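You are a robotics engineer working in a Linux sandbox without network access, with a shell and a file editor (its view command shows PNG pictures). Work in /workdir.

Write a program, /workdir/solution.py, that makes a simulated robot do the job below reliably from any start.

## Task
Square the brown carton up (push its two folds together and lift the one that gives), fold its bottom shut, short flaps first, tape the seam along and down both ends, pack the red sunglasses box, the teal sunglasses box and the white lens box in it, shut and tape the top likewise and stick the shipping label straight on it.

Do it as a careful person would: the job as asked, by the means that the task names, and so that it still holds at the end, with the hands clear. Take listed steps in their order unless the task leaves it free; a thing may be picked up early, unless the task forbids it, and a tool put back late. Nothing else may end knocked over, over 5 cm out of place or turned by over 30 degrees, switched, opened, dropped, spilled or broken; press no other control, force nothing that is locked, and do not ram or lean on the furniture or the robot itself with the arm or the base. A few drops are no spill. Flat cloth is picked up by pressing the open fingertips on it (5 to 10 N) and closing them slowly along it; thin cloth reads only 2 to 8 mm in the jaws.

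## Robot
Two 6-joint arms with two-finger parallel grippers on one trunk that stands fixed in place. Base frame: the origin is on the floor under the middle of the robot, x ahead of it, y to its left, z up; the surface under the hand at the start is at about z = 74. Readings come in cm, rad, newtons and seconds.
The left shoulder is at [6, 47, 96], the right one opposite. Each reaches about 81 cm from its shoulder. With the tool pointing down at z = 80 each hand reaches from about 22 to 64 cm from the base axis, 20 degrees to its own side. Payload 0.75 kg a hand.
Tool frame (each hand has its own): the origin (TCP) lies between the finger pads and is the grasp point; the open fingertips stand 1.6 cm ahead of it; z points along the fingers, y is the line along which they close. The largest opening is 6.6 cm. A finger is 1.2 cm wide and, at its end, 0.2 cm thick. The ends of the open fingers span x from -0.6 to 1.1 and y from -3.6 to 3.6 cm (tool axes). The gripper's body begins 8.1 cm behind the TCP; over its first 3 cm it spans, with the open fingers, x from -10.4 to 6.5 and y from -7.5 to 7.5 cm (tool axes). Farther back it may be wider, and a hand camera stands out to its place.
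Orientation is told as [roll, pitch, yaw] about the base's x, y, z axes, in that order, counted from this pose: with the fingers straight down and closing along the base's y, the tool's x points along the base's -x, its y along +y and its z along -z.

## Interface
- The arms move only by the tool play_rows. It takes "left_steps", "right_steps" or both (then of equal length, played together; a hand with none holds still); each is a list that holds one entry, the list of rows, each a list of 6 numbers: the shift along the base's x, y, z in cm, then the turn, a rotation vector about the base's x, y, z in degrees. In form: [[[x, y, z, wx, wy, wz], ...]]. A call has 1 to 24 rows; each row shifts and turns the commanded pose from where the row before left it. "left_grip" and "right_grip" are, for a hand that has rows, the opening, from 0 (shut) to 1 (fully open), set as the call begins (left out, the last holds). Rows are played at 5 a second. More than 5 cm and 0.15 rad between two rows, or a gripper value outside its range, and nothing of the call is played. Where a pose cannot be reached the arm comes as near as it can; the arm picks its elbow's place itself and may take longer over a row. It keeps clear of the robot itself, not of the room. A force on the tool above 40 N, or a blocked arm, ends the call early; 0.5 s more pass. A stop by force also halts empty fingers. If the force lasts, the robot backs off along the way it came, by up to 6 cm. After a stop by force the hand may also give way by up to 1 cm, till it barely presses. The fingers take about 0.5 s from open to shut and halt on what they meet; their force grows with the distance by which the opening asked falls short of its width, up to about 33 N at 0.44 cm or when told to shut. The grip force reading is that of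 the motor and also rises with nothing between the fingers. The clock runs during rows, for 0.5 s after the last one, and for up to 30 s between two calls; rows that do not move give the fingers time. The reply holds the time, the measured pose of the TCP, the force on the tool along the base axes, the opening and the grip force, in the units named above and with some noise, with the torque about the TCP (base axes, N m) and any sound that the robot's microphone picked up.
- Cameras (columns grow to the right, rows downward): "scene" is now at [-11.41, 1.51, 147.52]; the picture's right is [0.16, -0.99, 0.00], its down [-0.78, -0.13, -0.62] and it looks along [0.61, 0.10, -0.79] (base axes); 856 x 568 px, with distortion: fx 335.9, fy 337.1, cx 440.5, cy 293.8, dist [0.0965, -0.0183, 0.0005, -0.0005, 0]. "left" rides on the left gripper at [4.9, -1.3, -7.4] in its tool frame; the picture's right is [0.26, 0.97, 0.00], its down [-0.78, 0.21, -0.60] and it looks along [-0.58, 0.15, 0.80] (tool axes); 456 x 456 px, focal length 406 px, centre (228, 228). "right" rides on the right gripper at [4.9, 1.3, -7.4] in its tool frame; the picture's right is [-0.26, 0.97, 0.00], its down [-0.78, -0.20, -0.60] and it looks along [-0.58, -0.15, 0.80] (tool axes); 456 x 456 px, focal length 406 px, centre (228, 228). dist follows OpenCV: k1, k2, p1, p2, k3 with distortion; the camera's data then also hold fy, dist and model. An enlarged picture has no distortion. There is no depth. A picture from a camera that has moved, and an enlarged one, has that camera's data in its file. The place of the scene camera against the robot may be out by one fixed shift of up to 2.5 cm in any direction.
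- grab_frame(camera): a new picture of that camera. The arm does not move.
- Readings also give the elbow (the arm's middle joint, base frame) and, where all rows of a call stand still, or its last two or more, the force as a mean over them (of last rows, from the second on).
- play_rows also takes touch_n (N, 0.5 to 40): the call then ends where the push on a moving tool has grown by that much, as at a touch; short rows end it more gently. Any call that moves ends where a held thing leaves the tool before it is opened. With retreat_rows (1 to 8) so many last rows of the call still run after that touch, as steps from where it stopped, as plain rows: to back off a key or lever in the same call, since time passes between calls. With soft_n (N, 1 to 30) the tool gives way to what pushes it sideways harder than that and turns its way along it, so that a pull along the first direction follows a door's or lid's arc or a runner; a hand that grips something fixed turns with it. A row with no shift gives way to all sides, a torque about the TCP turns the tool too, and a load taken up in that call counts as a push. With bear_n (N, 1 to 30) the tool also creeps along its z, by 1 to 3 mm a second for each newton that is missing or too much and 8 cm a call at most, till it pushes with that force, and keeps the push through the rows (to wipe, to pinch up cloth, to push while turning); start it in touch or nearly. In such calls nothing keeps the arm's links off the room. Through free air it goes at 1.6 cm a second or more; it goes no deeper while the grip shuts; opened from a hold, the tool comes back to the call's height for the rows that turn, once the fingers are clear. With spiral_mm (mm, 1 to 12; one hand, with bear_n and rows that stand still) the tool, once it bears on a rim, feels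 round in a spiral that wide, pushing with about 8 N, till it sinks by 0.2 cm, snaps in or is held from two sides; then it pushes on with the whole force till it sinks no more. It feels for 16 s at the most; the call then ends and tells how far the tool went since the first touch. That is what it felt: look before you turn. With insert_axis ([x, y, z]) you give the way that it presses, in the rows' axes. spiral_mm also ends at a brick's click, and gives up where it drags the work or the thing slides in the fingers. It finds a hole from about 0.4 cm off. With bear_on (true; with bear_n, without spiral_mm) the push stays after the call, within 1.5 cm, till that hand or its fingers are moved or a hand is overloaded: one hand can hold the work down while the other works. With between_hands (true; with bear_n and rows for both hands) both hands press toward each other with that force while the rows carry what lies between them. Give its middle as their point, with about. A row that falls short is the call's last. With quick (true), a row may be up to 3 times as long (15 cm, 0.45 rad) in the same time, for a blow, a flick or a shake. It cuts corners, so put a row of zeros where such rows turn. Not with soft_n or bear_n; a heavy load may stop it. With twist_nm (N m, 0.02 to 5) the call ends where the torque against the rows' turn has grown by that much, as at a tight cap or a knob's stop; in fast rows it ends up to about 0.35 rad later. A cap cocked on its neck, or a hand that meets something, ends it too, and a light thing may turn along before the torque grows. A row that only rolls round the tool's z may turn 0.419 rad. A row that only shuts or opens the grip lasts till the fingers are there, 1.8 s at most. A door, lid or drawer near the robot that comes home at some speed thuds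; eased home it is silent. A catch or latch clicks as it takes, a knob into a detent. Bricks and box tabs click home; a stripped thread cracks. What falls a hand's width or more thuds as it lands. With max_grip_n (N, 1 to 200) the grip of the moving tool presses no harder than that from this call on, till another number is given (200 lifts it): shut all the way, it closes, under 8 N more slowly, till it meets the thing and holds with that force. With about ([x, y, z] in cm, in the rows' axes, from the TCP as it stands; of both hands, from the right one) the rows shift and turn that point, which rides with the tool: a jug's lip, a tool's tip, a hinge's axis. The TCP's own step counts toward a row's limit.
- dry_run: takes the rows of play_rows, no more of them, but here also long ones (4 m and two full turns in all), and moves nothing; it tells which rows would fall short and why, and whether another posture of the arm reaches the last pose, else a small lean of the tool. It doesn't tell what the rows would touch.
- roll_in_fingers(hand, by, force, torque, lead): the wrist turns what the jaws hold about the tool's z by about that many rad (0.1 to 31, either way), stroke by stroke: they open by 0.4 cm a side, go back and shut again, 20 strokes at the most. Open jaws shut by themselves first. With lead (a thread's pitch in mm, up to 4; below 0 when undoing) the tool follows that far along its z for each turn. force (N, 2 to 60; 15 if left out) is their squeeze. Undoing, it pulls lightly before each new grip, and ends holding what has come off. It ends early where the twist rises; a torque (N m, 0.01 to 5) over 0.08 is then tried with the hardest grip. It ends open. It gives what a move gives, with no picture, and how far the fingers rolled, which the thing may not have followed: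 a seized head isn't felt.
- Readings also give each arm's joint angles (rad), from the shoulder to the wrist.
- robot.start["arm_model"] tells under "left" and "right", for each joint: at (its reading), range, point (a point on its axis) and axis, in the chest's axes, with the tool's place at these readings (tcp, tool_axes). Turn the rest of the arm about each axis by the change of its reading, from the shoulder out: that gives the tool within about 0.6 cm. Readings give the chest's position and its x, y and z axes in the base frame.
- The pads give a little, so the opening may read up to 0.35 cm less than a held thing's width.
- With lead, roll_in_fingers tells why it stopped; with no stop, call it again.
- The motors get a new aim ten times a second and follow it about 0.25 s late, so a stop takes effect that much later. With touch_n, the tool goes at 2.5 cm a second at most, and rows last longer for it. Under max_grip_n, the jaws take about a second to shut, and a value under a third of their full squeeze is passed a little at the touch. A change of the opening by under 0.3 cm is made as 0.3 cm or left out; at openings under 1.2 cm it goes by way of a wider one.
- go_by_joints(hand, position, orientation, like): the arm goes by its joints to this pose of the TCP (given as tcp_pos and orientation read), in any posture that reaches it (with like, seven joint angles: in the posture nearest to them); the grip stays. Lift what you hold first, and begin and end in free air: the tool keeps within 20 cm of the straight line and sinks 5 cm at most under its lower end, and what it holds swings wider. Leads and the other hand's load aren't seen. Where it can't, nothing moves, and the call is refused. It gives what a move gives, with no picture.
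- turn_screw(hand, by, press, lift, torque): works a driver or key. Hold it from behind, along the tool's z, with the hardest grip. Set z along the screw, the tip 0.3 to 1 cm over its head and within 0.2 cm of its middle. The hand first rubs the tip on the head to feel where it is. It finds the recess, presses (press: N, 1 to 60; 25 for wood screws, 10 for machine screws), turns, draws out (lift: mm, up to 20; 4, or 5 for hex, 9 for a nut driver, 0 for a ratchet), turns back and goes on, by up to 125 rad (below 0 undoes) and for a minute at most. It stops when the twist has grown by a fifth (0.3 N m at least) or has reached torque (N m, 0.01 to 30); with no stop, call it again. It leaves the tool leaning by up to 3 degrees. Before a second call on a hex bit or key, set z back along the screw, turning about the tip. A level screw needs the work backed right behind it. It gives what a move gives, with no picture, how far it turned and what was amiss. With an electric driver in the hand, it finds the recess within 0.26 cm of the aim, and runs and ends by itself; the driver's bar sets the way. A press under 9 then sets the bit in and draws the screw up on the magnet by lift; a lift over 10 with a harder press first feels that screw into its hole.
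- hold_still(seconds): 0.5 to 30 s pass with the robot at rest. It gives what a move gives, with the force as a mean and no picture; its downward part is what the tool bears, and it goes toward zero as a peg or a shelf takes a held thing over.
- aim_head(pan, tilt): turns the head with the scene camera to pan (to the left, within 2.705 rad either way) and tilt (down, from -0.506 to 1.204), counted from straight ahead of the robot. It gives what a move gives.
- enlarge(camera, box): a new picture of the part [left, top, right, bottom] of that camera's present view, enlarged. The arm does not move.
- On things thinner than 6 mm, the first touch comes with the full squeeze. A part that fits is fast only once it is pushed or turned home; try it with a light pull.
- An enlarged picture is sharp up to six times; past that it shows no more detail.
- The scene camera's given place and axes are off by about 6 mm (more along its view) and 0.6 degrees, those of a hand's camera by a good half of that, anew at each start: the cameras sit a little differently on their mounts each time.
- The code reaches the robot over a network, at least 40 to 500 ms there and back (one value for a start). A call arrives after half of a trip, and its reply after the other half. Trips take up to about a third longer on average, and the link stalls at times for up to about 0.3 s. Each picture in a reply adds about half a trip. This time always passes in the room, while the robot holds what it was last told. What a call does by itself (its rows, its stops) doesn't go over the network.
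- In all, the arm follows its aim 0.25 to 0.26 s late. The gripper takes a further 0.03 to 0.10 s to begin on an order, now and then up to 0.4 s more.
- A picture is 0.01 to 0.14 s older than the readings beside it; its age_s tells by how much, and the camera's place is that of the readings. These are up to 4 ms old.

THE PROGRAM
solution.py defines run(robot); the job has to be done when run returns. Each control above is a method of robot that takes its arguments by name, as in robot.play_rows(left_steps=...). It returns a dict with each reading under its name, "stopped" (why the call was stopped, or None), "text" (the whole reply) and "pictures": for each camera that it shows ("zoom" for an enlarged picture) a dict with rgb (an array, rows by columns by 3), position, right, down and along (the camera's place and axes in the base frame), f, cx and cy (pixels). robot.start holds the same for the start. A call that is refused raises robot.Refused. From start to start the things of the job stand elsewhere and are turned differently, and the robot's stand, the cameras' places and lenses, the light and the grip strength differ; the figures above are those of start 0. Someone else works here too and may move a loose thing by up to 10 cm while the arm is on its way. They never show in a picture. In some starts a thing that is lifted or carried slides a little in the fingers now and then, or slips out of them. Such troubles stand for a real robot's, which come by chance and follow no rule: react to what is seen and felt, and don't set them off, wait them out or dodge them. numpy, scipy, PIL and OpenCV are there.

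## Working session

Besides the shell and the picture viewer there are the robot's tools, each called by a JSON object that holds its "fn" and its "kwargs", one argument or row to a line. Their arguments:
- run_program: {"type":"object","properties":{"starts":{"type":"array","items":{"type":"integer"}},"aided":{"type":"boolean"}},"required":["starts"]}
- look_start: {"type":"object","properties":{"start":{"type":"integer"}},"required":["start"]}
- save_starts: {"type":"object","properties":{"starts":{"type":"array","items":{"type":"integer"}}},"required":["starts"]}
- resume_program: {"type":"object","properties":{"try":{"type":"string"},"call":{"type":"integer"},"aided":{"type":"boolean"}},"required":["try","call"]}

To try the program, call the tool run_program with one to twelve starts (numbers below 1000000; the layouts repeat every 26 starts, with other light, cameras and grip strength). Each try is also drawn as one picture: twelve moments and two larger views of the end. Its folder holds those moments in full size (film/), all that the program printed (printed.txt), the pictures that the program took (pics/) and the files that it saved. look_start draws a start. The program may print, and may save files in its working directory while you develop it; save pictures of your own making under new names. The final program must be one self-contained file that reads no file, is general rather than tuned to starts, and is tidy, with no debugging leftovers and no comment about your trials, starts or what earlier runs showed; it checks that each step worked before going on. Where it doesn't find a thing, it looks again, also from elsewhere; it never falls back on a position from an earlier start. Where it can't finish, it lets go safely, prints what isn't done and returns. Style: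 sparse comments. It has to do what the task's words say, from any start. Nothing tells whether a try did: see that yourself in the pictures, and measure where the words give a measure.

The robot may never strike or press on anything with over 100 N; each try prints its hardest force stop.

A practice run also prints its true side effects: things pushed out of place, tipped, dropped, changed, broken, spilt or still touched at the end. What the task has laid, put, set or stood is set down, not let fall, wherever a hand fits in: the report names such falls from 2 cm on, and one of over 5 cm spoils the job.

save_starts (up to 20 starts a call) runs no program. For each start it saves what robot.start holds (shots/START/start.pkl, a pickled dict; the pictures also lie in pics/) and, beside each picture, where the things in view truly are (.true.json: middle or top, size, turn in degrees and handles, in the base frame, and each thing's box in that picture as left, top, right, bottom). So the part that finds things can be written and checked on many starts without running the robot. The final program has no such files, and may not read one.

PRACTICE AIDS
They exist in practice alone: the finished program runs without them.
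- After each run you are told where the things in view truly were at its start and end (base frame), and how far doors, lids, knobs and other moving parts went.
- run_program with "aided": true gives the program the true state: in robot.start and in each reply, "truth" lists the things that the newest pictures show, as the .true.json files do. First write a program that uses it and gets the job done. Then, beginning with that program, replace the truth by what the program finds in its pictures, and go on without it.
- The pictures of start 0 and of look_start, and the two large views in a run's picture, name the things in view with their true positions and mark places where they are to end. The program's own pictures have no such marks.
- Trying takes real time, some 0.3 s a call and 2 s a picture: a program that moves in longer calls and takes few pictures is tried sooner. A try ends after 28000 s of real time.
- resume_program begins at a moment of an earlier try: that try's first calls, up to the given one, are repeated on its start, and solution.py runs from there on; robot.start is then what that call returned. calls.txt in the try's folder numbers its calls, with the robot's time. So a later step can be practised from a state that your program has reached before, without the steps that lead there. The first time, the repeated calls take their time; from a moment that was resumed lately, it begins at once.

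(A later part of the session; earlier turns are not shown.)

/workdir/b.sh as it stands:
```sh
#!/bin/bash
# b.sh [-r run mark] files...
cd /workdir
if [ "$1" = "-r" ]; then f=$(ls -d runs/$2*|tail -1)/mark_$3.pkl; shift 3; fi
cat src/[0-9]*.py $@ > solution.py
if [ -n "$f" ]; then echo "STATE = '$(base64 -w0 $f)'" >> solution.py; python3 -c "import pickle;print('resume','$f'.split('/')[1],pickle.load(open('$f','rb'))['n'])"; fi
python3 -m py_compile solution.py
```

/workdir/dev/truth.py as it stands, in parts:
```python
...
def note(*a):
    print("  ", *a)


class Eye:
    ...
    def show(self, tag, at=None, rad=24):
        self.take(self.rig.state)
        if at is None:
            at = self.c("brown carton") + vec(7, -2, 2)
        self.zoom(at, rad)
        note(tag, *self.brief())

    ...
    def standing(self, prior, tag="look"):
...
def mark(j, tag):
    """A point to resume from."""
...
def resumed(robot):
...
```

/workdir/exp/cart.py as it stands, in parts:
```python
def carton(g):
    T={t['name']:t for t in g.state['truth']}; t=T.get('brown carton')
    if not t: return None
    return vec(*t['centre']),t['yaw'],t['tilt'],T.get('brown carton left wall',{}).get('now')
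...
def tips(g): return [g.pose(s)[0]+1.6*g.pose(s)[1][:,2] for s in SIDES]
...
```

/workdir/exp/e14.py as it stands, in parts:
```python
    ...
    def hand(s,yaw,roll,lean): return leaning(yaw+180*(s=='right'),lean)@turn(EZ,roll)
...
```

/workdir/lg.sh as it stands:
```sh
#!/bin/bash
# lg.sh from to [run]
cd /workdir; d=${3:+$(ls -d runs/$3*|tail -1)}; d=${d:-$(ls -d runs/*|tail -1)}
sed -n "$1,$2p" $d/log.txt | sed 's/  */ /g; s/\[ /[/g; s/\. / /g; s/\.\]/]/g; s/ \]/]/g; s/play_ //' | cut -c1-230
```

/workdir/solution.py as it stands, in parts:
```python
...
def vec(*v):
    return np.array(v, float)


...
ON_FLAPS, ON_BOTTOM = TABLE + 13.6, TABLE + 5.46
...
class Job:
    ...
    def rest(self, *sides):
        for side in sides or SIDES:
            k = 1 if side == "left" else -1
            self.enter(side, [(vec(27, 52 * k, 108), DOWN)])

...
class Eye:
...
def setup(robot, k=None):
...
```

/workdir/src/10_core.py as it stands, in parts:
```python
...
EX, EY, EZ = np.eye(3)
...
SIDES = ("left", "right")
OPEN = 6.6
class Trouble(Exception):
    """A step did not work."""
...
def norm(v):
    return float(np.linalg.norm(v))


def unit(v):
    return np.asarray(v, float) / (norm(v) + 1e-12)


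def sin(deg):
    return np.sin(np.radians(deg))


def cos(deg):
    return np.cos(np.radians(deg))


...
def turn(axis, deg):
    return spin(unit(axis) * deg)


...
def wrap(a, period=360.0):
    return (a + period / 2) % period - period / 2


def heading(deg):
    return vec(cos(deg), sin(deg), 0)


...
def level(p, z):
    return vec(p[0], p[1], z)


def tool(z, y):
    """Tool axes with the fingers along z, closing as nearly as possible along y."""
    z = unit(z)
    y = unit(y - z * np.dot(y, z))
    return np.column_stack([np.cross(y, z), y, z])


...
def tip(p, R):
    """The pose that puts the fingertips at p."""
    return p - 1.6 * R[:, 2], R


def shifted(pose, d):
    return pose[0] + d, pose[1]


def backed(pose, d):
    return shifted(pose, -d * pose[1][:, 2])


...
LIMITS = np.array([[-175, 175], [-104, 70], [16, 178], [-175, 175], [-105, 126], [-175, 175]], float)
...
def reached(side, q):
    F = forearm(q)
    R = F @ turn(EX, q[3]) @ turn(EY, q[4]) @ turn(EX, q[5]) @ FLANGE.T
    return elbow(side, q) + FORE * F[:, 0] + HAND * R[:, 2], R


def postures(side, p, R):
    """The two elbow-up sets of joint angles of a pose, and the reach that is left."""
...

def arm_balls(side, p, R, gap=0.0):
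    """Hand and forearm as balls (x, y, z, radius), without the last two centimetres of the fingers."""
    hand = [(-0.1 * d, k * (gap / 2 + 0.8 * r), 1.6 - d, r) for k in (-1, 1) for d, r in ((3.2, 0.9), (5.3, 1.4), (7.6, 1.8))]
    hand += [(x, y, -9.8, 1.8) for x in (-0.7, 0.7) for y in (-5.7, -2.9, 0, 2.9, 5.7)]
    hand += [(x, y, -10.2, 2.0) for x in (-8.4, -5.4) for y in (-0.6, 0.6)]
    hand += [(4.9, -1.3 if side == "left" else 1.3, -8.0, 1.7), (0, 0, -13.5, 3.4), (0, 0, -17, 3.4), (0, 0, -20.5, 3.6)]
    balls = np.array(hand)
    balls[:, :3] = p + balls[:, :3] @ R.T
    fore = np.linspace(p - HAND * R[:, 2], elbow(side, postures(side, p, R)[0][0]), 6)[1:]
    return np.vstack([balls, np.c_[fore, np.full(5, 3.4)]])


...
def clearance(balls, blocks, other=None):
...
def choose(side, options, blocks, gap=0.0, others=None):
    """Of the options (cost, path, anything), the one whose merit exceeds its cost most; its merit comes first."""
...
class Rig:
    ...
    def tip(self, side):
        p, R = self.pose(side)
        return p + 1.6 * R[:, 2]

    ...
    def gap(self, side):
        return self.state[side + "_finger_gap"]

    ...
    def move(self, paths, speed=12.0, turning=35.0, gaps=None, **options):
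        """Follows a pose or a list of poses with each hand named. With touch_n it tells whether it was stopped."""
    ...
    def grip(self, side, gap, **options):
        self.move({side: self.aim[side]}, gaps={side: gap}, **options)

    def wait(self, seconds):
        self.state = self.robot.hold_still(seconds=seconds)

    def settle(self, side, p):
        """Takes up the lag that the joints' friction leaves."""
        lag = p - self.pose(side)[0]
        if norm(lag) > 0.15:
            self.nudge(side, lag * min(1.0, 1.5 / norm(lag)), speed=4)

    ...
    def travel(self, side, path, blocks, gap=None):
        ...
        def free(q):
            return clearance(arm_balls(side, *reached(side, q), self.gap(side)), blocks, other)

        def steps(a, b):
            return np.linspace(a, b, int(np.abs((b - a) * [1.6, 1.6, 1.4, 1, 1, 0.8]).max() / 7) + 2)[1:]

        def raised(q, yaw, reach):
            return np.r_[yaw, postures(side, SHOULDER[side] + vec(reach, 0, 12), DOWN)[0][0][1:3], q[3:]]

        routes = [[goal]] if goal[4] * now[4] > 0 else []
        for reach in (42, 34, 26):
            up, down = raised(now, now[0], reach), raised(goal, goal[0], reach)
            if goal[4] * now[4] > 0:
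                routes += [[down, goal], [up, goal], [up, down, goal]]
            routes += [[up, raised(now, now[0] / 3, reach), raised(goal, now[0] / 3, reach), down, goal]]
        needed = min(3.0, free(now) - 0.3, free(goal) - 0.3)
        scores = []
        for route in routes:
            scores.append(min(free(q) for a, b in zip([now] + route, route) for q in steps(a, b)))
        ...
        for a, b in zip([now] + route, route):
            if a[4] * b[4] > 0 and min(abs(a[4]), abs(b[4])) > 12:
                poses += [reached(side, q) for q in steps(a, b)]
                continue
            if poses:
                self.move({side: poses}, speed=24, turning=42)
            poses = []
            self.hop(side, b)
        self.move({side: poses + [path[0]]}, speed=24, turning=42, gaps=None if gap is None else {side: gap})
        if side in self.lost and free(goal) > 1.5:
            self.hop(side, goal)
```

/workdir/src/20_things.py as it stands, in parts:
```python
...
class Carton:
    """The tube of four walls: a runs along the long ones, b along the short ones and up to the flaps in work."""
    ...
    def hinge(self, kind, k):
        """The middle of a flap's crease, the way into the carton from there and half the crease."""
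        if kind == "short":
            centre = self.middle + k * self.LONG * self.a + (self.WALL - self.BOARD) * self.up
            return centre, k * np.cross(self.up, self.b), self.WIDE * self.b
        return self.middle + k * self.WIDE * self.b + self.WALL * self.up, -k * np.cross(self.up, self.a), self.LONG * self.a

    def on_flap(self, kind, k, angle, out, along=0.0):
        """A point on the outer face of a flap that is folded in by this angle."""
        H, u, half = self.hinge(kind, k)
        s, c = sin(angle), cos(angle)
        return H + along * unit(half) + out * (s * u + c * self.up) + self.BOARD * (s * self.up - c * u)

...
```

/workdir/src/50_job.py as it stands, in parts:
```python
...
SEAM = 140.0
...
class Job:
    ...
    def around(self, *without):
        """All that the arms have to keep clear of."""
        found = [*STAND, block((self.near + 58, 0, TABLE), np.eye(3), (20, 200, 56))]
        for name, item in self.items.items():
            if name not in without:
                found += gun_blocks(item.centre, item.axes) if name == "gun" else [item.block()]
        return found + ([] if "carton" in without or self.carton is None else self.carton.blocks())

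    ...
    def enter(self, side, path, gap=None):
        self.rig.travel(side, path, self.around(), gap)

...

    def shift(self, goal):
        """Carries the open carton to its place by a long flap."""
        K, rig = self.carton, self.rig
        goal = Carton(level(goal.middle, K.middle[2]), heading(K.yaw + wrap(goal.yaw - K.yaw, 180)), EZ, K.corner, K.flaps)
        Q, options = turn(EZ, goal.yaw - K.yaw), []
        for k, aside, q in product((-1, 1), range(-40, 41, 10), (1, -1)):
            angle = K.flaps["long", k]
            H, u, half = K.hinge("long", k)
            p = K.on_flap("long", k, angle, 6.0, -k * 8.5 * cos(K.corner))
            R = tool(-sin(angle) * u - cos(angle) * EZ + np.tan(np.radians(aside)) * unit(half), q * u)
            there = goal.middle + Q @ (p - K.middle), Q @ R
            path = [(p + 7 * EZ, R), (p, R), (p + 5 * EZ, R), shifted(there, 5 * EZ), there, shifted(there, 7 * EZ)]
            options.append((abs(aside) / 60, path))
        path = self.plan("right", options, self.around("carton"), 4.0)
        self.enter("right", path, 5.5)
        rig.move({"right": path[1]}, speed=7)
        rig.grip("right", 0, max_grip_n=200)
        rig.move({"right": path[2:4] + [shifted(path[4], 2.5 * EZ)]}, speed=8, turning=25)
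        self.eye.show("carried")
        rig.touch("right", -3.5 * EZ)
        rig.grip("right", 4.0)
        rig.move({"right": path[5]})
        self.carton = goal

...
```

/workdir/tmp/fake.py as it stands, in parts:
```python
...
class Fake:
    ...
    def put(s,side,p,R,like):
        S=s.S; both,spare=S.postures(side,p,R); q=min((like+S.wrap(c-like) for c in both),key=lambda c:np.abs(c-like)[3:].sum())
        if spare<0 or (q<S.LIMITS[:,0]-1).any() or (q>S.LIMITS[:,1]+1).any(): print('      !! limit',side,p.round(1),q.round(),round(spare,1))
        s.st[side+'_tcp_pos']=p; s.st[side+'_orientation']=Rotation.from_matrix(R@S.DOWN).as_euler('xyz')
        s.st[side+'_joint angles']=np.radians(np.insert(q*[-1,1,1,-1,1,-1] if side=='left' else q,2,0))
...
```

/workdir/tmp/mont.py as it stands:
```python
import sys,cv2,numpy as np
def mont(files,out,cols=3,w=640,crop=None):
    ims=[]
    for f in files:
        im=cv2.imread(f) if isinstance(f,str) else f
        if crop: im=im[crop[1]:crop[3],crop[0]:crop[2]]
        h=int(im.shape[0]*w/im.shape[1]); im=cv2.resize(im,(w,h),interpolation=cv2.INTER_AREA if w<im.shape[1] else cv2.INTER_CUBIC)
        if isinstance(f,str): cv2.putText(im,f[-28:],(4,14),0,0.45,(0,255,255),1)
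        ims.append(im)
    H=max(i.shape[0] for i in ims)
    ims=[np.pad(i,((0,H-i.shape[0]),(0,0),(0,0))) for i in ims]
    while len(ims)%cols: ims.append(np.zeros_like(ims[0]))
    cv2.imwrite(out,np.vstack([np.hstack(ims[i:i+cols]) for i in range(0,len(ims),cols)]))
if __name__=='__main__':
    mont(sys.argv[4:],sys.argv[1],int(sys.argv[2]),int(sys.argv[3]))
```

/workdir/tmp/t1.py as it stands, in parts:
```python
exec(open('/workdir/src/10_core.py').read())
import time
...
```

```bash
cd /workdir && python3 - <<'EOF'
s=open('src/50_job.py').read()
i=s.index("    def shift(self, goal):")
s=s[:i]+'''    def ends(self, kind, K=None):
        """Which of two opposite flaps falls to which hand."""
        K = K or self.carton
        k = max((-1, 1), key=lambda k: K.hinge(kind, k)[0][1] - 0.3 * K.hinge(kind, k)[0][0])
        return {"left": (kind, k), "right": (kind, -k)}

    def pair(self, options, blocks, gap):
        """Paths for both hands that keep clear of each other; options gives those of one hand."""
        plans = []
        for first, second in (SIDES, SIDES[::-1]):
            one = choose(first, options(first), blocks, gap)
            two = choose(second, options(second), blocks, gap, [arm_balls(first, *pose, gap) for pose in one[1]])
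            plans.append((min(one[0], two[0]), {first: one[1:], second: two[1:]}))
            if plans[-1][0] > 0.8:
                break
        room, plan = max(plans, key=lambda p: p[0])
        note("pair", round(room, 2), [plan[s][-1] for s in SIDES])
        if room < -0.3:
            raise Trouble("the arms find no way to work together there")
        return plan

    def square(self, goal, over=False, error=0.0):
        """Takes the open tube by its short flaps, bends its corners past square if told to, and sets it down square."""
        K, rig, flaps = self.carton, self.rig, self.ends("short")
        yaw = K.yaw + wrap(goal.yaw - K.yaw, 180)

        def stage(t, corner, lift):
            middle = level(K.middle + t * (goal.middle - K.middle), K.middle[2] + lift)
            return Carton(middle, heading(K.yaw + t * (yaw - K.yaw)), EZ, corner)

        high = 5 if norm(level(goal.middle - K.middle, 0)) + abs(yaw - K.yaw) / 5 > 3 or over else 1.5
        stages = [stage(0, K.corner, 0), stage(0, K.corner, high)]
        if over:
            stages += [stage(0, c, high) for c in np.linspace(K.corner, 134, 6)[1:]] + [stage(0.2, 110, high)]
        stages += [stage(t, 90 - error, high) for t in (0.5, 1)] + [stage(1, 90 - error, 0)]

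        def options(side):
            for lean, aside, q in product((0, 8, 16), range(-40, 41, 10), (1, -1)):
                path = []
                for C in stages:
                    _, u, half = C.hinge(*flaps[side])
                    R = tool(sin(lean) * u - cos(lean) * EZ + np.tan(np.radians(aside)) * unit(half), q * (cos(lean) * u + sin(lean) * EZ))
                    path.append((C.on_flap(*flaps[side], -lean, 6.9) + 0.18 * u, R))
                yield lean / 16 + abs(aside) / 60, [backed(path[0], 5.5)] + path + [backed(path[-1], 5.5)], (lean, aside, q)

        plan = self.pair(options, self.around("carton"), 4.0)
        paths = {s: plan[s][0] for s in SIDES}
        for s in SIDES:
            self.enter(s, paths[s], 5.0)
        rig.move({s: paths[s][1] for s in SIDES}, speed=5)
        for s in SIDES:
            rig.settle(s, paths[s][1][0])
        rig.move({s: rig.aim[s] for s in SIDES}, gaps=dict.fromkeys(SIDES, 0), max_grip_n=200)
        self.eye.show("pinched")
        if over:
            rig.move({s: paths[s][2:8] for s in SIDES}, speed=8, turning=25)
            rig.wait(10)
            self.eye.show("over")
        rig.move({s: paths[s][8 if over else 2:-2] for s in SIDES}, speed=8, turning=25)
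        self.eye.show("carried")
        rig.move({s: paths[s][-2] for s in SIDES}, speed=4)
        self.eye.show("down")
        rig.move({s: rig.aim[s] for s in SIDES}, gaps=dict.fromkeys(SIDES, 4.5))
        rig.move({s: paths[s][-1] for s in SIDES})
        self.carton = stages[-1]

    def fold(self, kind, end, along=(0, 0), out=6.3, gap=5.0):
        """Folds two opposite flaps against each other with the outer fingers' pads, so that the carton stays put."""
        K, rig, flaps = self.carton, self.rig, self.ends(kind)
        blocks = self.around("carton") + [K.flap(*f, t if kind == "short" else 90) for f, t in K.flaps.items() if f[0] != kind]

        def options(side):
            flap = flaps[side]
            _, u, half = K.hinge(*flap)
            for lean, aside, q in product((10, 20, 30), range(-50, 51, 10), (1, -1)):
                R = tool(-EZ + np.tan(np.radians(lean)) * u + np.tan(np.radians(aside)) * unit(half), q * u)

                def pose(t, gap=gap, back=0.0, R=R, q=q):
                    return tip(K.on_flap(*flap, t, out, along[side == "right"]) - back * u + gap / 2 * q * R[:, 1], R)

                ready = pose(K.flaps[flap], OPEN, 2.2)
                yield abs(aside) / 100 + abs(lean - 20) / 30, [shifted(ready, 4.5 * EZ), ready, pose(45), pose(end)], pose, (lean, aside, q)

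        plan = self.pair(options, blocks, gap)
        pose, start = {s: plan[s][1] for s in SIDES}, {s: K.flaps[flaps[s]] for s in SIDES}
        for s in SIDES:
            self.enter(s, plan[s][0], OPEN)
        rig.move({s: plan[s][0][1] for s in SIDES}, speed=6)
        rig.move({s: shifted(pose[s](start[s], back=0.3), 0.4 * EZ) for s in SIDES}, speed=3, gaps=dict.fromkeys(SIDES, gap))
        last = 0
        for part in (0.35, 0.7, 1):
            rig.move({s: [pose[s](start[s] + (end - start[s]) * t) for t in np.linspace(last, part, 4)[1:]] for s in SIDES}, speed=3.5)
            self.eye.show("fold %.1f" % part)
            last = part
        return pose

    def tuck(self):
        """Bends both short flaps far into the carton, so that they stay nearly shut."""
        K, rig, flaps = self.carton, self.rig, self.ends("short")
        blocks = self.around("carton") + [K.flap(*f, t) for f, t in K.flaps.items() if f[0] == "long"]

        def options(side):
            flap = flaps[side]
            _, u, half = K.hinge(*flap)
            for lean, aside, roll in product((10, 17, 24), range(-20, 21, 10), range(0, 360, 15)):
                R = tool(-EZ + np.tan(np.radians(lean)) * u + np.tan(np.radians(aside)) * unit(half), half) @ turn(EZ, roll)
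                for along in (-2, 0, 2):
                    path = [tip(K.on_flap(*flap, t, 5.6, along), R) for t in (K.flaps[flap], 75, 95, 115, 134)]
                    yield abs(aside) / 60 + abs(lean - 17) / 30 + abs(along) / 5, [shifted(path[0], 4 * EZ - u)] + path, (lean, aside, roll, along)

        plan = self.pair(options, blocks, 0.0)
        paths = {s: plan[s][0] for s in SIDES}
        for s in SIDES:
            self.enter(s, paths[s], 0)
        rig.move({s: paths[s][1:] for s in SIDES}, speed=4)
        self.eye.show("tucked")
        for s in SIDES:
            rig.settle(s, paths[s][-1][0])
        rig.wait(12)
        self.eye.show("held")
        rig.move({s: paths[s][-2::-1] for s in SIDES}, speed=7)
'''
open('src/50_job.py','w').write(s)
EOF
cat > dev/t3.py <<'EOF'


def run(robot):
    j = resumed(robot); g = j.rig
    j.carton = j.eye.standing(j.carton)
    print(j.carton.middle, j.carton.yaw, j.carton.corner, j.place)
    j.square(Carton(j.place, heading(SEAM)), True)
    j.carton = j.eye.standing(j.carton); mark(j, "placed"); print(j.carton.middle, j.carton.yaw, j.carton.corner)
    pose = j.fold("short", 80)
    g.wait(5)
    g.move({s: [pose[s](60), pose[s](35, 5, 1), shifted(pose[s](10, 5, 1), 4 * EZ)] for s in SIDES}, speed=6)
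    j.carton = j.eye.standing(j.carton); mark(j, "half")
    j.tuck()
    j.carton = j.eye.standing(j.carton); mark(j, "shorts")
    pose = j.fold("long", 95, (-4, 4))
    mark(j, "longs")
EOF
./b.sh -r 040 standing dev/truth.py dev/t3.py; cat tmp/fake.py tmp/off2.py
```

```text
resume 040_start1 71
"""offline robot: perfect tracking, truth frozen; for checking plans"""
import numpy as np, pickle, json, glob
from scipy.spatial.transform import Rotation
class Fake:
    class Refused(Exception): pass
    def __init__(s, S, k):
        s.S=S; s.start=pickle.load(open(f'/workdir/shots/{k}/start.pkl','rb')); s.st=dict(s.start); s.n=0
        T={}
        for f in glob.glob(f'/workdir/shots/{k}/pics/*.true.json'):
            d=json.load(open(f)); d=d if isinstance(d,list) else d.get('things',d)
            for t in d: T[t['name']]=t
        s.st['truth']=s.start['truth']=list(T.values()); s.st['text']=''; s.st['stopped']=None
        s.st['pictures']=dict(s.start['pictures'],zoom=None)
    def pose(s,side): return np.array(s.st[side+'_tcp_pos']), Rotation.from_euler('xyz',s.st[side+'_orientation']).as_matrix()@s.S.DOWN
    def q(s,side):
        q=np.degrees(np.delete(s.st[side+'_joint angles'],2)); return q*[-1,1,1,-1,1,-1] if side=='left' else q
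    def put(s,side,p,R,like):
        S=s.S; both,spare=S.postures(side,p,R); q=min((like+S.wrap(c-like) for c in both),key=lambda c:np.abs(c-like)[3:].sum())
        if spare<0 or (q<S.LIMITS[:,0]-1).any() or (q>S.LIMITS[:,1]+1).any(): print('      !! limit',side,p.round(1),q.round(),round(spare,1))
        s.st[side+'_tcp_pos']=p; s.st[side+'_orientation']=Rotation.from_matrix(R@S.DOWN).as_euler('xyz')
        s.st[side+'_joint angles']=np.radians(np.insert(q*[-1,1,1,-1,1,-1] if side=='left' else q,2,0))
    def play_rows(s,**kw):
        s.st=dict(s.st,stopped=None); s.n+=1
        for side in('left','right'):
            if side+'_grip' in kw: s.st[side+'_finger_gap']=6.6*kw[side+'_grip']
            for r in kw.get(side+'_steps',[[]])[0]:
                assert np.linalg.norm(r[:3])<=5 and np.linalg.norm(r[3:])<=8.59,r
                p,R=s.pose(side); p=p+r[:3]; R=s.S.spin(r[3:])@R
                if 'touch_n' in kw and (p+1.6*R[:,2])[2]<74: s.st['stopped']='touch'; break
                s.put(side,p,R,s.q(side))
        return s.st
    def go_by_joints(s,hand,position,orientation,like):
        s.st=dict(s.st,stopped=None); q=np.degrees(np.delete(like,2)); q=q*[-1,1,1,-1,1,-1] if hand=='left' else q
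        print('      hop',hand,s.q(hand).round(),q.round())
        s.put(hand,np.array(position),Rotation.from_euler('xyz',orientation).as_matrix()@s.S.DOWN,q); return s.st
    def grab_frame(s,**k): return s.st
    enlarge=hold_still=aim_head=grab_frame
import sys,time; sys.path[:0]=['/workdir','/workdir/tmp']
import solution as S, numpy as np
from solution import *
from fake import Fake
S.Eye.show=lambda *a,**k:None; S.Eye.angles=lambda s:''
for near in (22,29):
  for z in (ON_FLAPS,ON_BOTTOM):
    j=S.setup(Fake(S,1),1); j.items={}; j.near=near; j.rest(); j.carton=Carton(level(ERECT,z),-EY,EZ,83)
    j.shift(Carton(j.place,heading(SEAM))); print(j.carton.middle,j.carton.yaw); j.rest()
    pose=j.fold('short',98,[(0,-1,1)]); j.rig.move({s:[pose[s](70), pose[s](45, 4, 1), shifted(pose[s](10, 4, 1), 6 * EZ)] for s in SIDES}); j.carton.flaps.update({('short',1):55,('short',-1):55})
    j.fold("long", 100, [(0, -4, 1), (0.2, -5, 3), (0.4, -6, 4)])
```

```bash
cd /workdir && cat > tmp/off2.py <<'EOF'
import sys,time; sys.path[:0]=['/workdir','/workdir/tmp']
import solution as S, numpy as np
from solution import *
from fake import Fake
S.Eye.show=lambda *a,**k:None; S.Eye.angles=lambda s:''
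for near,c in ((22,83),(22,45),(29,45)):
  for z in (ON_FLAPS,):
    t=time.time(); print('---',near,c,z)
    j=S.setup(Fake(S,1),1); j.items={}; j.near=near; j.rest(); j.carton=Carton(vec(41.4,-12,z),heading(-85),EZ,c)
    try:
        j.square(Carton(j.place,heading(SEAM)),True); print(j.carton.middle,j.carton.yaw,time.time()-t)
        pose=j.fold('short',80); j.rig.move({s:[pose[s](60), pose[s](35, 5, 1), shifted(pose[s](10, 5, 1), 4 * EZ)] for s in SIDES}); j.carton.flaps.update({('short',1):45,('short',-1):45})
        j.tuck(); j.carton.flaps.update({('short',1):78,('short',-1):78}); print(time.time()-t)
        j.fold("long", 95, (-4,4))
    except Trouble as e: print('TROUBLE',e)
EOF
python3 tmp/off2.py
```

```text
--- 22 83 87.6
layout 1 ['red', 'teal', 'white', 'feeder']
   pair 1.46 [(16, 10, 1), (0, 10, 1)]
[ 41.  -12.   87.6] -40.0 0.4514613151550293
   pair 0.6 [(30, 0, -1), (20, 10, -1)]
   pair 1.34 [(24, 0, 135, 0), (17, 0, 45, 0)]
2.2658116817474365
   pair 1.36 [(20, 30, -1), (20, -10, 1)]
--- 22 45 87.6
layout 1 ['red', 'teal', 'white', 'feeder']
   pair 0.38 [(16, 10, -1), (0, 10, 1)]
[ 41.  -12.   87.6] -40.0 0.8191461563110352
   pair 0.6 [(30, 0, -1), (20, 10, -1)]
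   pair 1.34 [(24, 0, 135, 0), (17, 0, 45, 0)]
2.5841825008392334
   pair 1.36 [(20, 30, -1), (20, -10, 1)]
--- 29 45 87.6
layout 1 ['red', 'teal', 'white', 'feeder']
   pair -0.25 [(16, 10, 1), (0, 20, 1)]
[ 46.  -12.   87.6] -40.0 0.8796582221984863
   pair -0.17 [(30, -10, -1), (20, 20, -1)]
   pair 0.88 [(24, 0, 30, 0), (17, 20, 300, 2)]
3.352276563644409
   pair 1.34 [(20, 40, -1), (20, 0, 1)]
```

{"fn": "resume_program", "kwargs": {
  "try": "040_start1",
  "call": 71,
  "aided": true
}}

```text
start 1: the program ran to its end; ended at 297 s after 62 calls; force stops 0; side effects: parcel left bottom is still touched; picture: runs/044_start1/film.png
truly, at the start (base frame, cm): brown carton middle [34.7, -12.3, 74.2], turned -76.0 degrees; red sunglasses box middle [41.1, 8.3, 76.1], turned 13.0 degrees; brown carton inside top [30.4, -13.4, 82.8], turned -76.0 degrees; teal sunglasses box middle [43.6, 19.9, 76.1], turned 9.0 degrees; white lens box middle [59.5, 5.6, 76.0], turned -164.0 degrees; shipping label middle [58.3, 22.5, 81.5], turned -93.0 degrees; brown carton left wall middle [33.9, -8.9, 74.9], turned to 2.0 degrees (shut 90.0, open 0.0); brown carton left bottom flap middle [25.2, -11.1, 74.9], turned to 0.0 degrees (shut 90.0, open 0.0); brown carton front bottom flap middle [25.6, -14.6, 74.2], turned to 0.0 degrees (shut 90.0, open 0.0); brown carton left top flap middle [42.6, -6.7, 74.9], turned to 0.0 degrees (shut 90.0, open 0.0); brown carton back wall middle [39.0, -28.7, 75.2], turned to 178.0 degrees (shut 90.0, open 0.0); brown carton back bottom flap middle [29.9, -31.1, 75.2], turned to 0.0 degrees (shut 90.0, open 0.0); brown carton front top flap middle [43.8, -10.0, 74.2], turned to 0.0 degrees (shut 90.0, open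 0.0); brown carton back top flap middle [48.1, -26.4, 75.2], turned to 0.0 degrees (shut 90.0, open 0.0); label feeder middle [60.9, 22.4, 77.7], turned -93.0 degrees
truly, at the end (base frame, cm): brown carton middle [39.5, -13.8, 87.6], turned -31.0 degrees; red sunglasses box middle [34.4, 28.0, 76.1], turned 16.0 degrees; teal sunglasses box middle [43.6, 19.9, 76.1], turned 9.0 degrees; shipping label middle [58.3, 22.5, 81.5], turned -93.0 degrees; brown carton front bottom flap middle [39.5, -13.7, 97.0], turned to 1.0 degrees (shut 90.0, open 0.0); brown carton left bottom flap middle [37.4, -2.5, 92.6], turned to 85.9 degrees (shut 90.0, open 0.0); brown carton right bottom flap middle [51.1, -10.5, 93.1], turned to 79.5 degrees (shut 90.0, open 0.0); brown carton left wall middle [33.9, -0.2, 87.6], turned to 87.8 degrees (shut 90.0, open 0.0); brown carton right wall middle [54.6, -12.9, 87.6], turned to 87.8 degrees (shut 90.0, open 0.0); brown carton back bottom flap middle [49.0, 0.7, 97.0], turned to 0.9 degrees (shut 90.0, open 0.0); brown carton back wall middle [49.0, 0.7, 87.6], turned to 92.2 degrees (shut 90.0, open 0.0); brown carton front top flap middle [39.4, -13.8, 78.3], turned to -0.3 degrees (shut 90.0, open 0.0); brown carton left top flap middle [33.8, -0.1, 78.7], turned to -0.9 degrees (shut 90.0, open 0.0); brown carton right top flap middle [54.7, -12.9, 78.7], turned to -0.8 degrees (shut 90.0, open 0.0); brown carton back top flap middle [49.0, 0.6, 78.3], turned to 2.0 degrees (shut 90.0, open 0.0); carton leaflet middle [79.1, -28.5, 87.3], turned -90.0 degrees
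truly, parts that move: brown carton left wall turns from 90 (shut) to 0 (open) degrees: 2 at the start, 2 to 133.3 on the way, 87.8 at the end; brown carton left bottom flap turns from 90 (shut) to 0 (open) degrees: 0 at the start, -12.9 to 128.6 on the way, 85.9 at the end; brown carton front bottom flap turns from 90 (shut) to 0 (open) degrees: 0 at the start, -0.6 to 1 on the way, 1 at the end; brown carton left top flap turns from 90 (shut) to 0 (open) degrees: 0 at the start, -1 to 0 on the way, -0.9 at the end; brown carton back wall turns from 90 (shut) to 0 (open) degrees: 178 at the start, 46.7 to 178 on the way, 92.2 at the end; brown carton back bottom flap turns from 90 (shut) to 0 (open) degrees: 0 at the start, -0.4 to 1.9 on the way, 0.9 at the end; brown carton front top flap turns from 90 (shut) to 0 (open) degrees: 0 at the start, -0.3 to 2.4 on the way, -0.3 at the end; brown carton back top flap turns from 90 (shut) to 0 (open) degrees: 0 at the start, 0 to 2.3 on the way, 2 at the end
   look {} [32.8, -11.7, 87.6] -85.0 90
[ 41.4  -11.97  87.6 ] -85.0 83.19999999999999 [ 41. -12.   0.]
   pair 1.46 [(16, 10, 1), (0, 10, 1)]
   pinched {'leftB': -12, 'leftwall': 85, 'rightB': -2} [32.7, -12.3, 88.0] -84.0 90
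   over {'leftB': -11, 'leftwall': 133} [35.8, -18.5, 93.0] -83.0 90
   carried {'leftB': -12, 'leftwall': 93, 'rightB': -2} [35.7, -18.6, 93.4] -40.0 90
   down {'leftB': -13, 'leftwall': 92, 'rightB': -2} [36.1, -18.9, 87.9] -40.0 90
   look {'leftwall': 91} [35.7, -18.4, 87.6] -39.0 90
MARK placed 92
[ 40.96 -11.6   87.6 ] -39.0 91.30000000000001
   pair 0.81 [(30, 0, -1), (20, 10, -1)]
   fold 0.3 {'frontT': 2, 'leftB': 22, 'leftwall': 92, 'rightB': 14} [35.6, -18.6, 87.6] -39.0 90
   fold 0.7 {'frontT': 2, 'leftB': 46, 'leftwall': 93, 'rightB': 50} [35.6, -18.6, 87.6] -39.0 90
   fold 1.0 {'frontT': 2, 'leftB': 66, 'leftwall': 92, 'rightB': 79} [35.5, -18.5, 87.6] -39.0 90
   look {'leftB': 38, 'leftwall': 92, 'rightB': 45} [35.4, -18.4, 87.6] -39.0 90
MARK half 107
   pair 1.94 [(24, 0, 135, 0), (17, 10, 315, 2)]
   tucked {'backT': 2, 'leftB': 129, 'leftwall': 92, 'rightB': 122} [35.4, -18.2, 87.6] -39.0 90
   held {'backT': 2, 'leftB': 128, 'leftwall': 89, 'rightB': 132} [34.7, -17.7, 87.6] -40.0 90
   look {'leftB': 77, 'leftwall': 89, 'rightB': 80} [34.8, -17.8, 87.6] -40.0 90
MARK shorts 122
   pair 1.44 [(20, 30, -1), (20, -20, 1)]
   fold 0.3 {'leftB': 77, 'leftwall': 88, 'rightB': 80} [37.2, -16.2, 87.6] -35.0 90
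   fold 0.7 {'leftB': 77, 'leftwall': 88, 'rightB': 80} [38.8, -14.5, 87.6] -32.0 90
   fold 1.0 {'backT': 2, 'leftB': 86, 'leftwall': 88, 'rightB': 80} [39.5, -13.8, 87.6] -31.0 90
MARK longs 133
```

```bash
cd /workdir
python3 tmp/mont.py tmp/m.png 4 400 $(ls runs/044*/pics/*zoom.png | tail -8) && ./lg.sh 54 66
```

```text
MARK shorts
52 {'left_grip': 1.0} L d[8.8 2.8 2.7] tip[41.9 -3.5 101.8] F[5 -6 3] g6.6 
53 {'left_grip': 1.0} L d[0.7 0.4 0.6] tip[42.5 -3.1 102.4] F[3 -4 1] g6.6 
54 {'right_grip': 1.0} R d[-10.5 -4.5 3.9] tip[39.2 -20 104.1] F[4 1 2] g6.6 
55 L d[0 0 -4.5] tip[42.5 -3 102.3] F[-0 -2 16] g6.5 R d[0 0 -4.5] tip[38.9 -20.2 100.1] F[3 0 1] g6.6 
56 {'left_grip': 0.76, 'right_grip': 0.76} L d[-0.6 -0.9 0.2] tip[42.2 -3.4 101.5] F[-2 4 4] g5.0 R d[0.7 0.9 0.2] tip[39.2 -19.4 100.5] F[-3 -2 -2] g5.0 
57 L d[-2.5 -2.9 -1.2] tip[39.4 -6.3 99] F[-4 5 -1] g5.0 R d[2.5 2.9 -1.2] tip[41.7 -16.6 99.2] F[-3 -2 -0] g5.0 
58 enlar {'camera': 'scene'} 
59 L d[-1.6 -1.9 -2.6] tip[38 -8.4 96.9] F[2 -0 1] g5.0 R d[1.6 1.9 -2.6] tip[43.3 -14.9 96.6] F[-3 -2 -0] g5.0 
60 enlar {'camera': 'scene'} 
61 L d[-0.4 -0.5 -3] tip[37.6 -8.9 94.1] F[1 -1 2] g5.0 R d[0.4 0.5 -3.1] tip[44 -14.1 94.1] F[1 -0 2] g5.0 
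62 enlar {'camera': 'scene'} 
MARK longs
```

View /workdir/tmp/m.png

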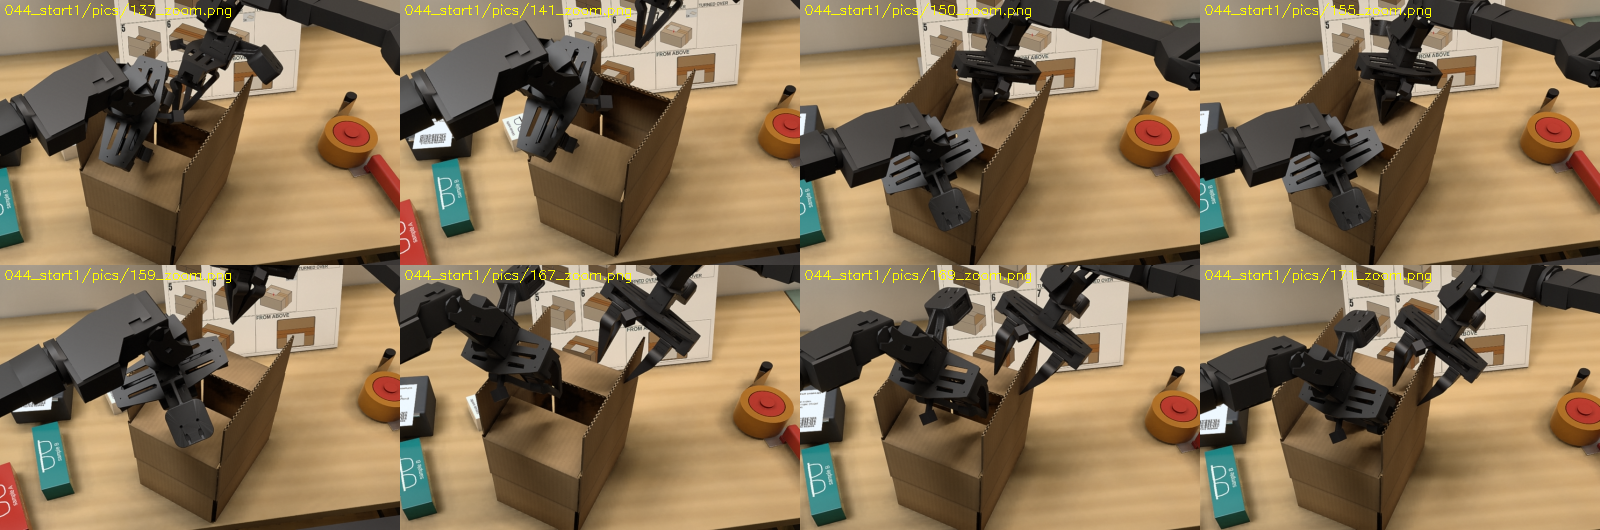

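```bash
cd /workdir && python3 - <<'EOF'
s=open('src/10_core.py').read()
s=s.replace('''def arm_balls(side, p, R, gap=0.0):
    """Hand and forearm as balls (x, y, z, radius), without the last two centimetres of the fingers."""
    hand = [(-0.1 * d, k * (gap / 2 + 0.8 * r), 1.6 - d, r) for k in (-1, 1) for d, r in ((3.2, 0.9), (5.3, 1.4), (7.6, 1.8))]
''','''def arm_balls(side, p, R, gap=0.0, tips=False):
    """Hand and forearm as balls (x, y, z, radius); the last two centimetres of the fingers only with tips."""
    finger = [(0.3, 0.7)] * tips + [(3.2, 0.9), (5.3, 1.4), (7.6, 1.8)]
    hand = [(-0.1 * d, k * (gap / 2 + 0.8 * r), 1.6 - d, r) for k in (-1, 1) for d, r in finger]
''')
s=s.replace("return clearance(arm_balls(side, *reached(side, q), self.gap(side)), blocks, other)","return clearance(arm_balls(side, *reached(side, q), self.gap(side), True), blocks, other)")
s=s.replace('''        routes = [[goal]] if goal[4] * now[4] > 0 else []
''','''        def lifted(q, height):
            p, R = reached(side, q)
            both, spare = postures(side, p + height * EZ, R)
            return min((q + wrap(c - q) for c in both), key=lambda c: np.abs(c - q).sum())

        routes = [[goal]] if goal[4] * now[4] > 0 else []
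        for height in (4, 8) if routes else ():
            route = [lifted(now, height), lifted(goal, height), goal]
            routes += [route] * all((LIMITS[:, 0] + 3 < q).all() and (q < LIMITS[:, 1] - 3).all() for q in route)
''')
s=s.replace('''        self.move({side: poses + [path[0]]}, speed=24, turning=42, gaps=None if gap is None else {side: gap})
''','''        self.move({side: poses + [path[0]]}, speed=24, turning=42)
        if gap is not None and gap > self.gap(side) + 0.3:
            self.grip(side, gap)
''')
open('src/10_core.py','w').write(s)
s=open('src/50_job.py').read()
s=s.replace("[shifted(ready, 4.5 * EZ), ready,","[shifted(ready, 5.5 * EZ), ready,")
open('src/50_job.py','w').write(s)
EOF
cat > dev/t3.py <<'EOF'


def run(robot):
    j = resumed(robot); g = j.rig
    pose = j.fold("long", 95, (-4, 4))
    g.wait(10); j.eye.show("held")
    mark(j, "longs")
EOF
./b.sh -r 044 shorts dev/truth.py dev/t3.py
```

```text
resume 044_start1 122
```

{"fn": "resume_program", "kwargs": {
  "try": "044_start1",
  "call": 122,
  "aided": true
}}

```text
start 1: the program crashed; ended at 300 s after 13 calls; force stops 1, the hardest at 47 N; side effects: parcel back bottom is still touched; parcel front bottom is still touched; picture: runs/045_start1/film.png
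truly, at the start (base frame, cm): brown carton middle [34.7, -12.3, 74.2], turned -76.0 degrees; red sunglasses box middle [41.1, 8.3, 76.1], turned 13.0 degrees; brown carton inside top [30.4, -13.4, 82.8], turned -76.0 degrees; teal sunglasses box middle [43.6, 19.9, 76.1], turned 9.0 degrees; white lens box middle [59.5, 5.6, 76.0], turned -164.0 degrees; shipping label middle [58.3, 22.5, 81.5], turned -93.0 degrees; brown carton left wall middle [33.9, -8.9, 74.9], turned to 2.0 degrees (shut 90.0, open 0.0); brown carton left bottom flap middle [25.2, -11.1, 74.9], turned to 0.0 degrees (shut 90.0, open 0.0); brown carton front bottom flap middle [25.6, -14.6, 74.2], turned to 0.0 degrees (shut 90.0, open 0.0); brown carton left top flap middle [42.6, -6.7, 74.9], turned to 0.0 degrees (shut 90.0, open 0.0); brown carton back wall middle [39.0, -28.7, 75.2], turned to 178.0 degrees (shut 90.0, open 0.0); brown carton back bottom flap middle [29.9, -31.1, 75.2], turned to 0.0 degrees (shut 90.0, open 0.0); brown carton front top flap middle [43.8, -10.0, 74.2], turned to 0.0 degrees (shut 90.0, open 0.0); brown carton back top flap middle [48.1, -26.4, 75.2], turned to 0.0 degrees (shut 90.0, open 0.0); label feeder middle [60.9, 22.4, 77.7], turned -93.0 degrees
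truly, at the end (base frame, cm): brown carton middle [39.0, -17.3, 87.8], turned -30.0 degrees; red sunglasses box middle [34.4, 28.0, 76.1], turned 16.0 degrees; brown carton inside top [43.3, -9.7, 92.0], turned -30.0 degrees; teal sunglasses box middle [43.6, 19.9, 76.1], turned 9.0 degrees; white lens box middle [59.5, 5.6, 76.0], turned -164.0 degrees; shipping label middle [58.3, 22.5, 81.5], turned -93.0 degrees; brown carton back bottom flap middle [47.4, -2.6, 96.7], turned to 8.3 degrees (shut 90.0, open 0.0); brown carton front bottom flap middle [39.5, -16.4, 97.1], turned to 10.6 degrees (shut 90.0, open 0.0); brown carton right bottom flap middle [50.3, -13.6, 93.0], turned to 79.8 degrees (shut 90.0, open 0.0); brown carton left bottom flap middle [36.5, -5.7, 93.1], turned to 78.4 degrees (shut 90.0, open 0.0); brown carton back wall middle [47.6, -2.2, 87.3], turned to 90.4 degrees (shut 90.0, open 0.0); brown carton right wall middle [53.9, -15.8, 87.6], turned to 89.7 degrees (shut 90.0, open 0.0); brown carton left wall middle [32.7, -3.8, 87.6], turned to 89.7 degrees (shut 90.0, open 0.0); brown carton back top flap middle [47.0, -3.4, 78.1], turned to 14.9 degrees (shut 90.0, open 0.0); brown carton front top flap middle [38.8, -17.6, 78.4], turned to -1.4 degrees (shut 90.0, open 0.0); brown carton right top flap middle [53.7, -16.0, 78.6], turned to 0.9 degrees (shut 90.0, open 0.0)
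truly, parts that move: brown carton left wall turns from 90 (shut) to 0 (open) degrees: 2 at the start, 2 to 133.3 on the way, 89.7 at the end; brown carton left bottom flap turns from 90 (shut) to 0 (open) degrees: 0 at the start, -12.9 to 128.6 on the way, 78.4 at the end; brown carton front bottom flap turns from 90 (shut) to 0 (open) degrees: 0 at the start, -0.6 to 13.8 on the way, 10.6 at the end; brown carton left top flap turns from 90 (shut) to 0 (open) degrees: 0 at the start, -1 to 0 on the way, -0.9 at the end; brown carton back wall turns from 90 (shut) to 0 (open) degrees: 178 at the start, 46.7 to 178 on the way, 90.4 at the end; brown carton back bottom flap turns from 90 (shut) to 0 (open) degrees: 0 at the start, -0.1 to 12.1 on the way, 8.3 at the end; brown carton front top flap turns from 90 (shut) to 0 (open) degrees: 0 at the start, -12.6 to 2.4 on the way, -1.4 at the end; brown carton back top flap turns from 90 (shut) to 0 (open) degrees: 0 at the start, 0 to 15.4 on the way, 14.9 at the end
   pair 1.44 [(20, 30, -1), (20, -20, 1)]
   fold 0.3 {'backB': 11, 'backT': 3, 'frontB': 13, 'leftB': 78, 'leftwall': 90, 'rightB': 80} [36.2, -18.1, 87.6] -35.0 90
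   fold 0.7 {'backB': 12, 'backT': 15, 'frontB': 14, 'frontT': -13, 'leftB': 78, 'leftwall': 90, 'rightB': 80} [37.6, -17.2, 87.5] -33.0 90
Traceback (most recent call last):
  File "solution.py", line 1014, in run
    pose = j.fold("long", 95, (-4, 4))
  File "solution.py", line 828, in fold
    rig.move({s: [pose[s](start[s] + (end - start[s]) * t) for t in np.linspace(last, part, 4)[1:]] for s in SIDES}, speed=3.5)
    ~~~~~~~~^^^^^^^^^^^^^^^^^^^^^^^^^^^^^^^^^^^^^^^^^^^^^^^^^^^^^^^^^^^^^^^^^^^^^^^^^^^^^^^^^^^^^^^^^^^^^^^^^^^^^^^^^^^^^^^^^^^
  File "solution.py", line 270, in move
    raise Trouble(self.state["stopped"] or "a pose is out of reach")
<run_path>.Trouble: stopped in row 5 (right hand): the force on the tool passed its limit at 47 N (the readings are from after the stop); the commanded pose is now the measured one
```

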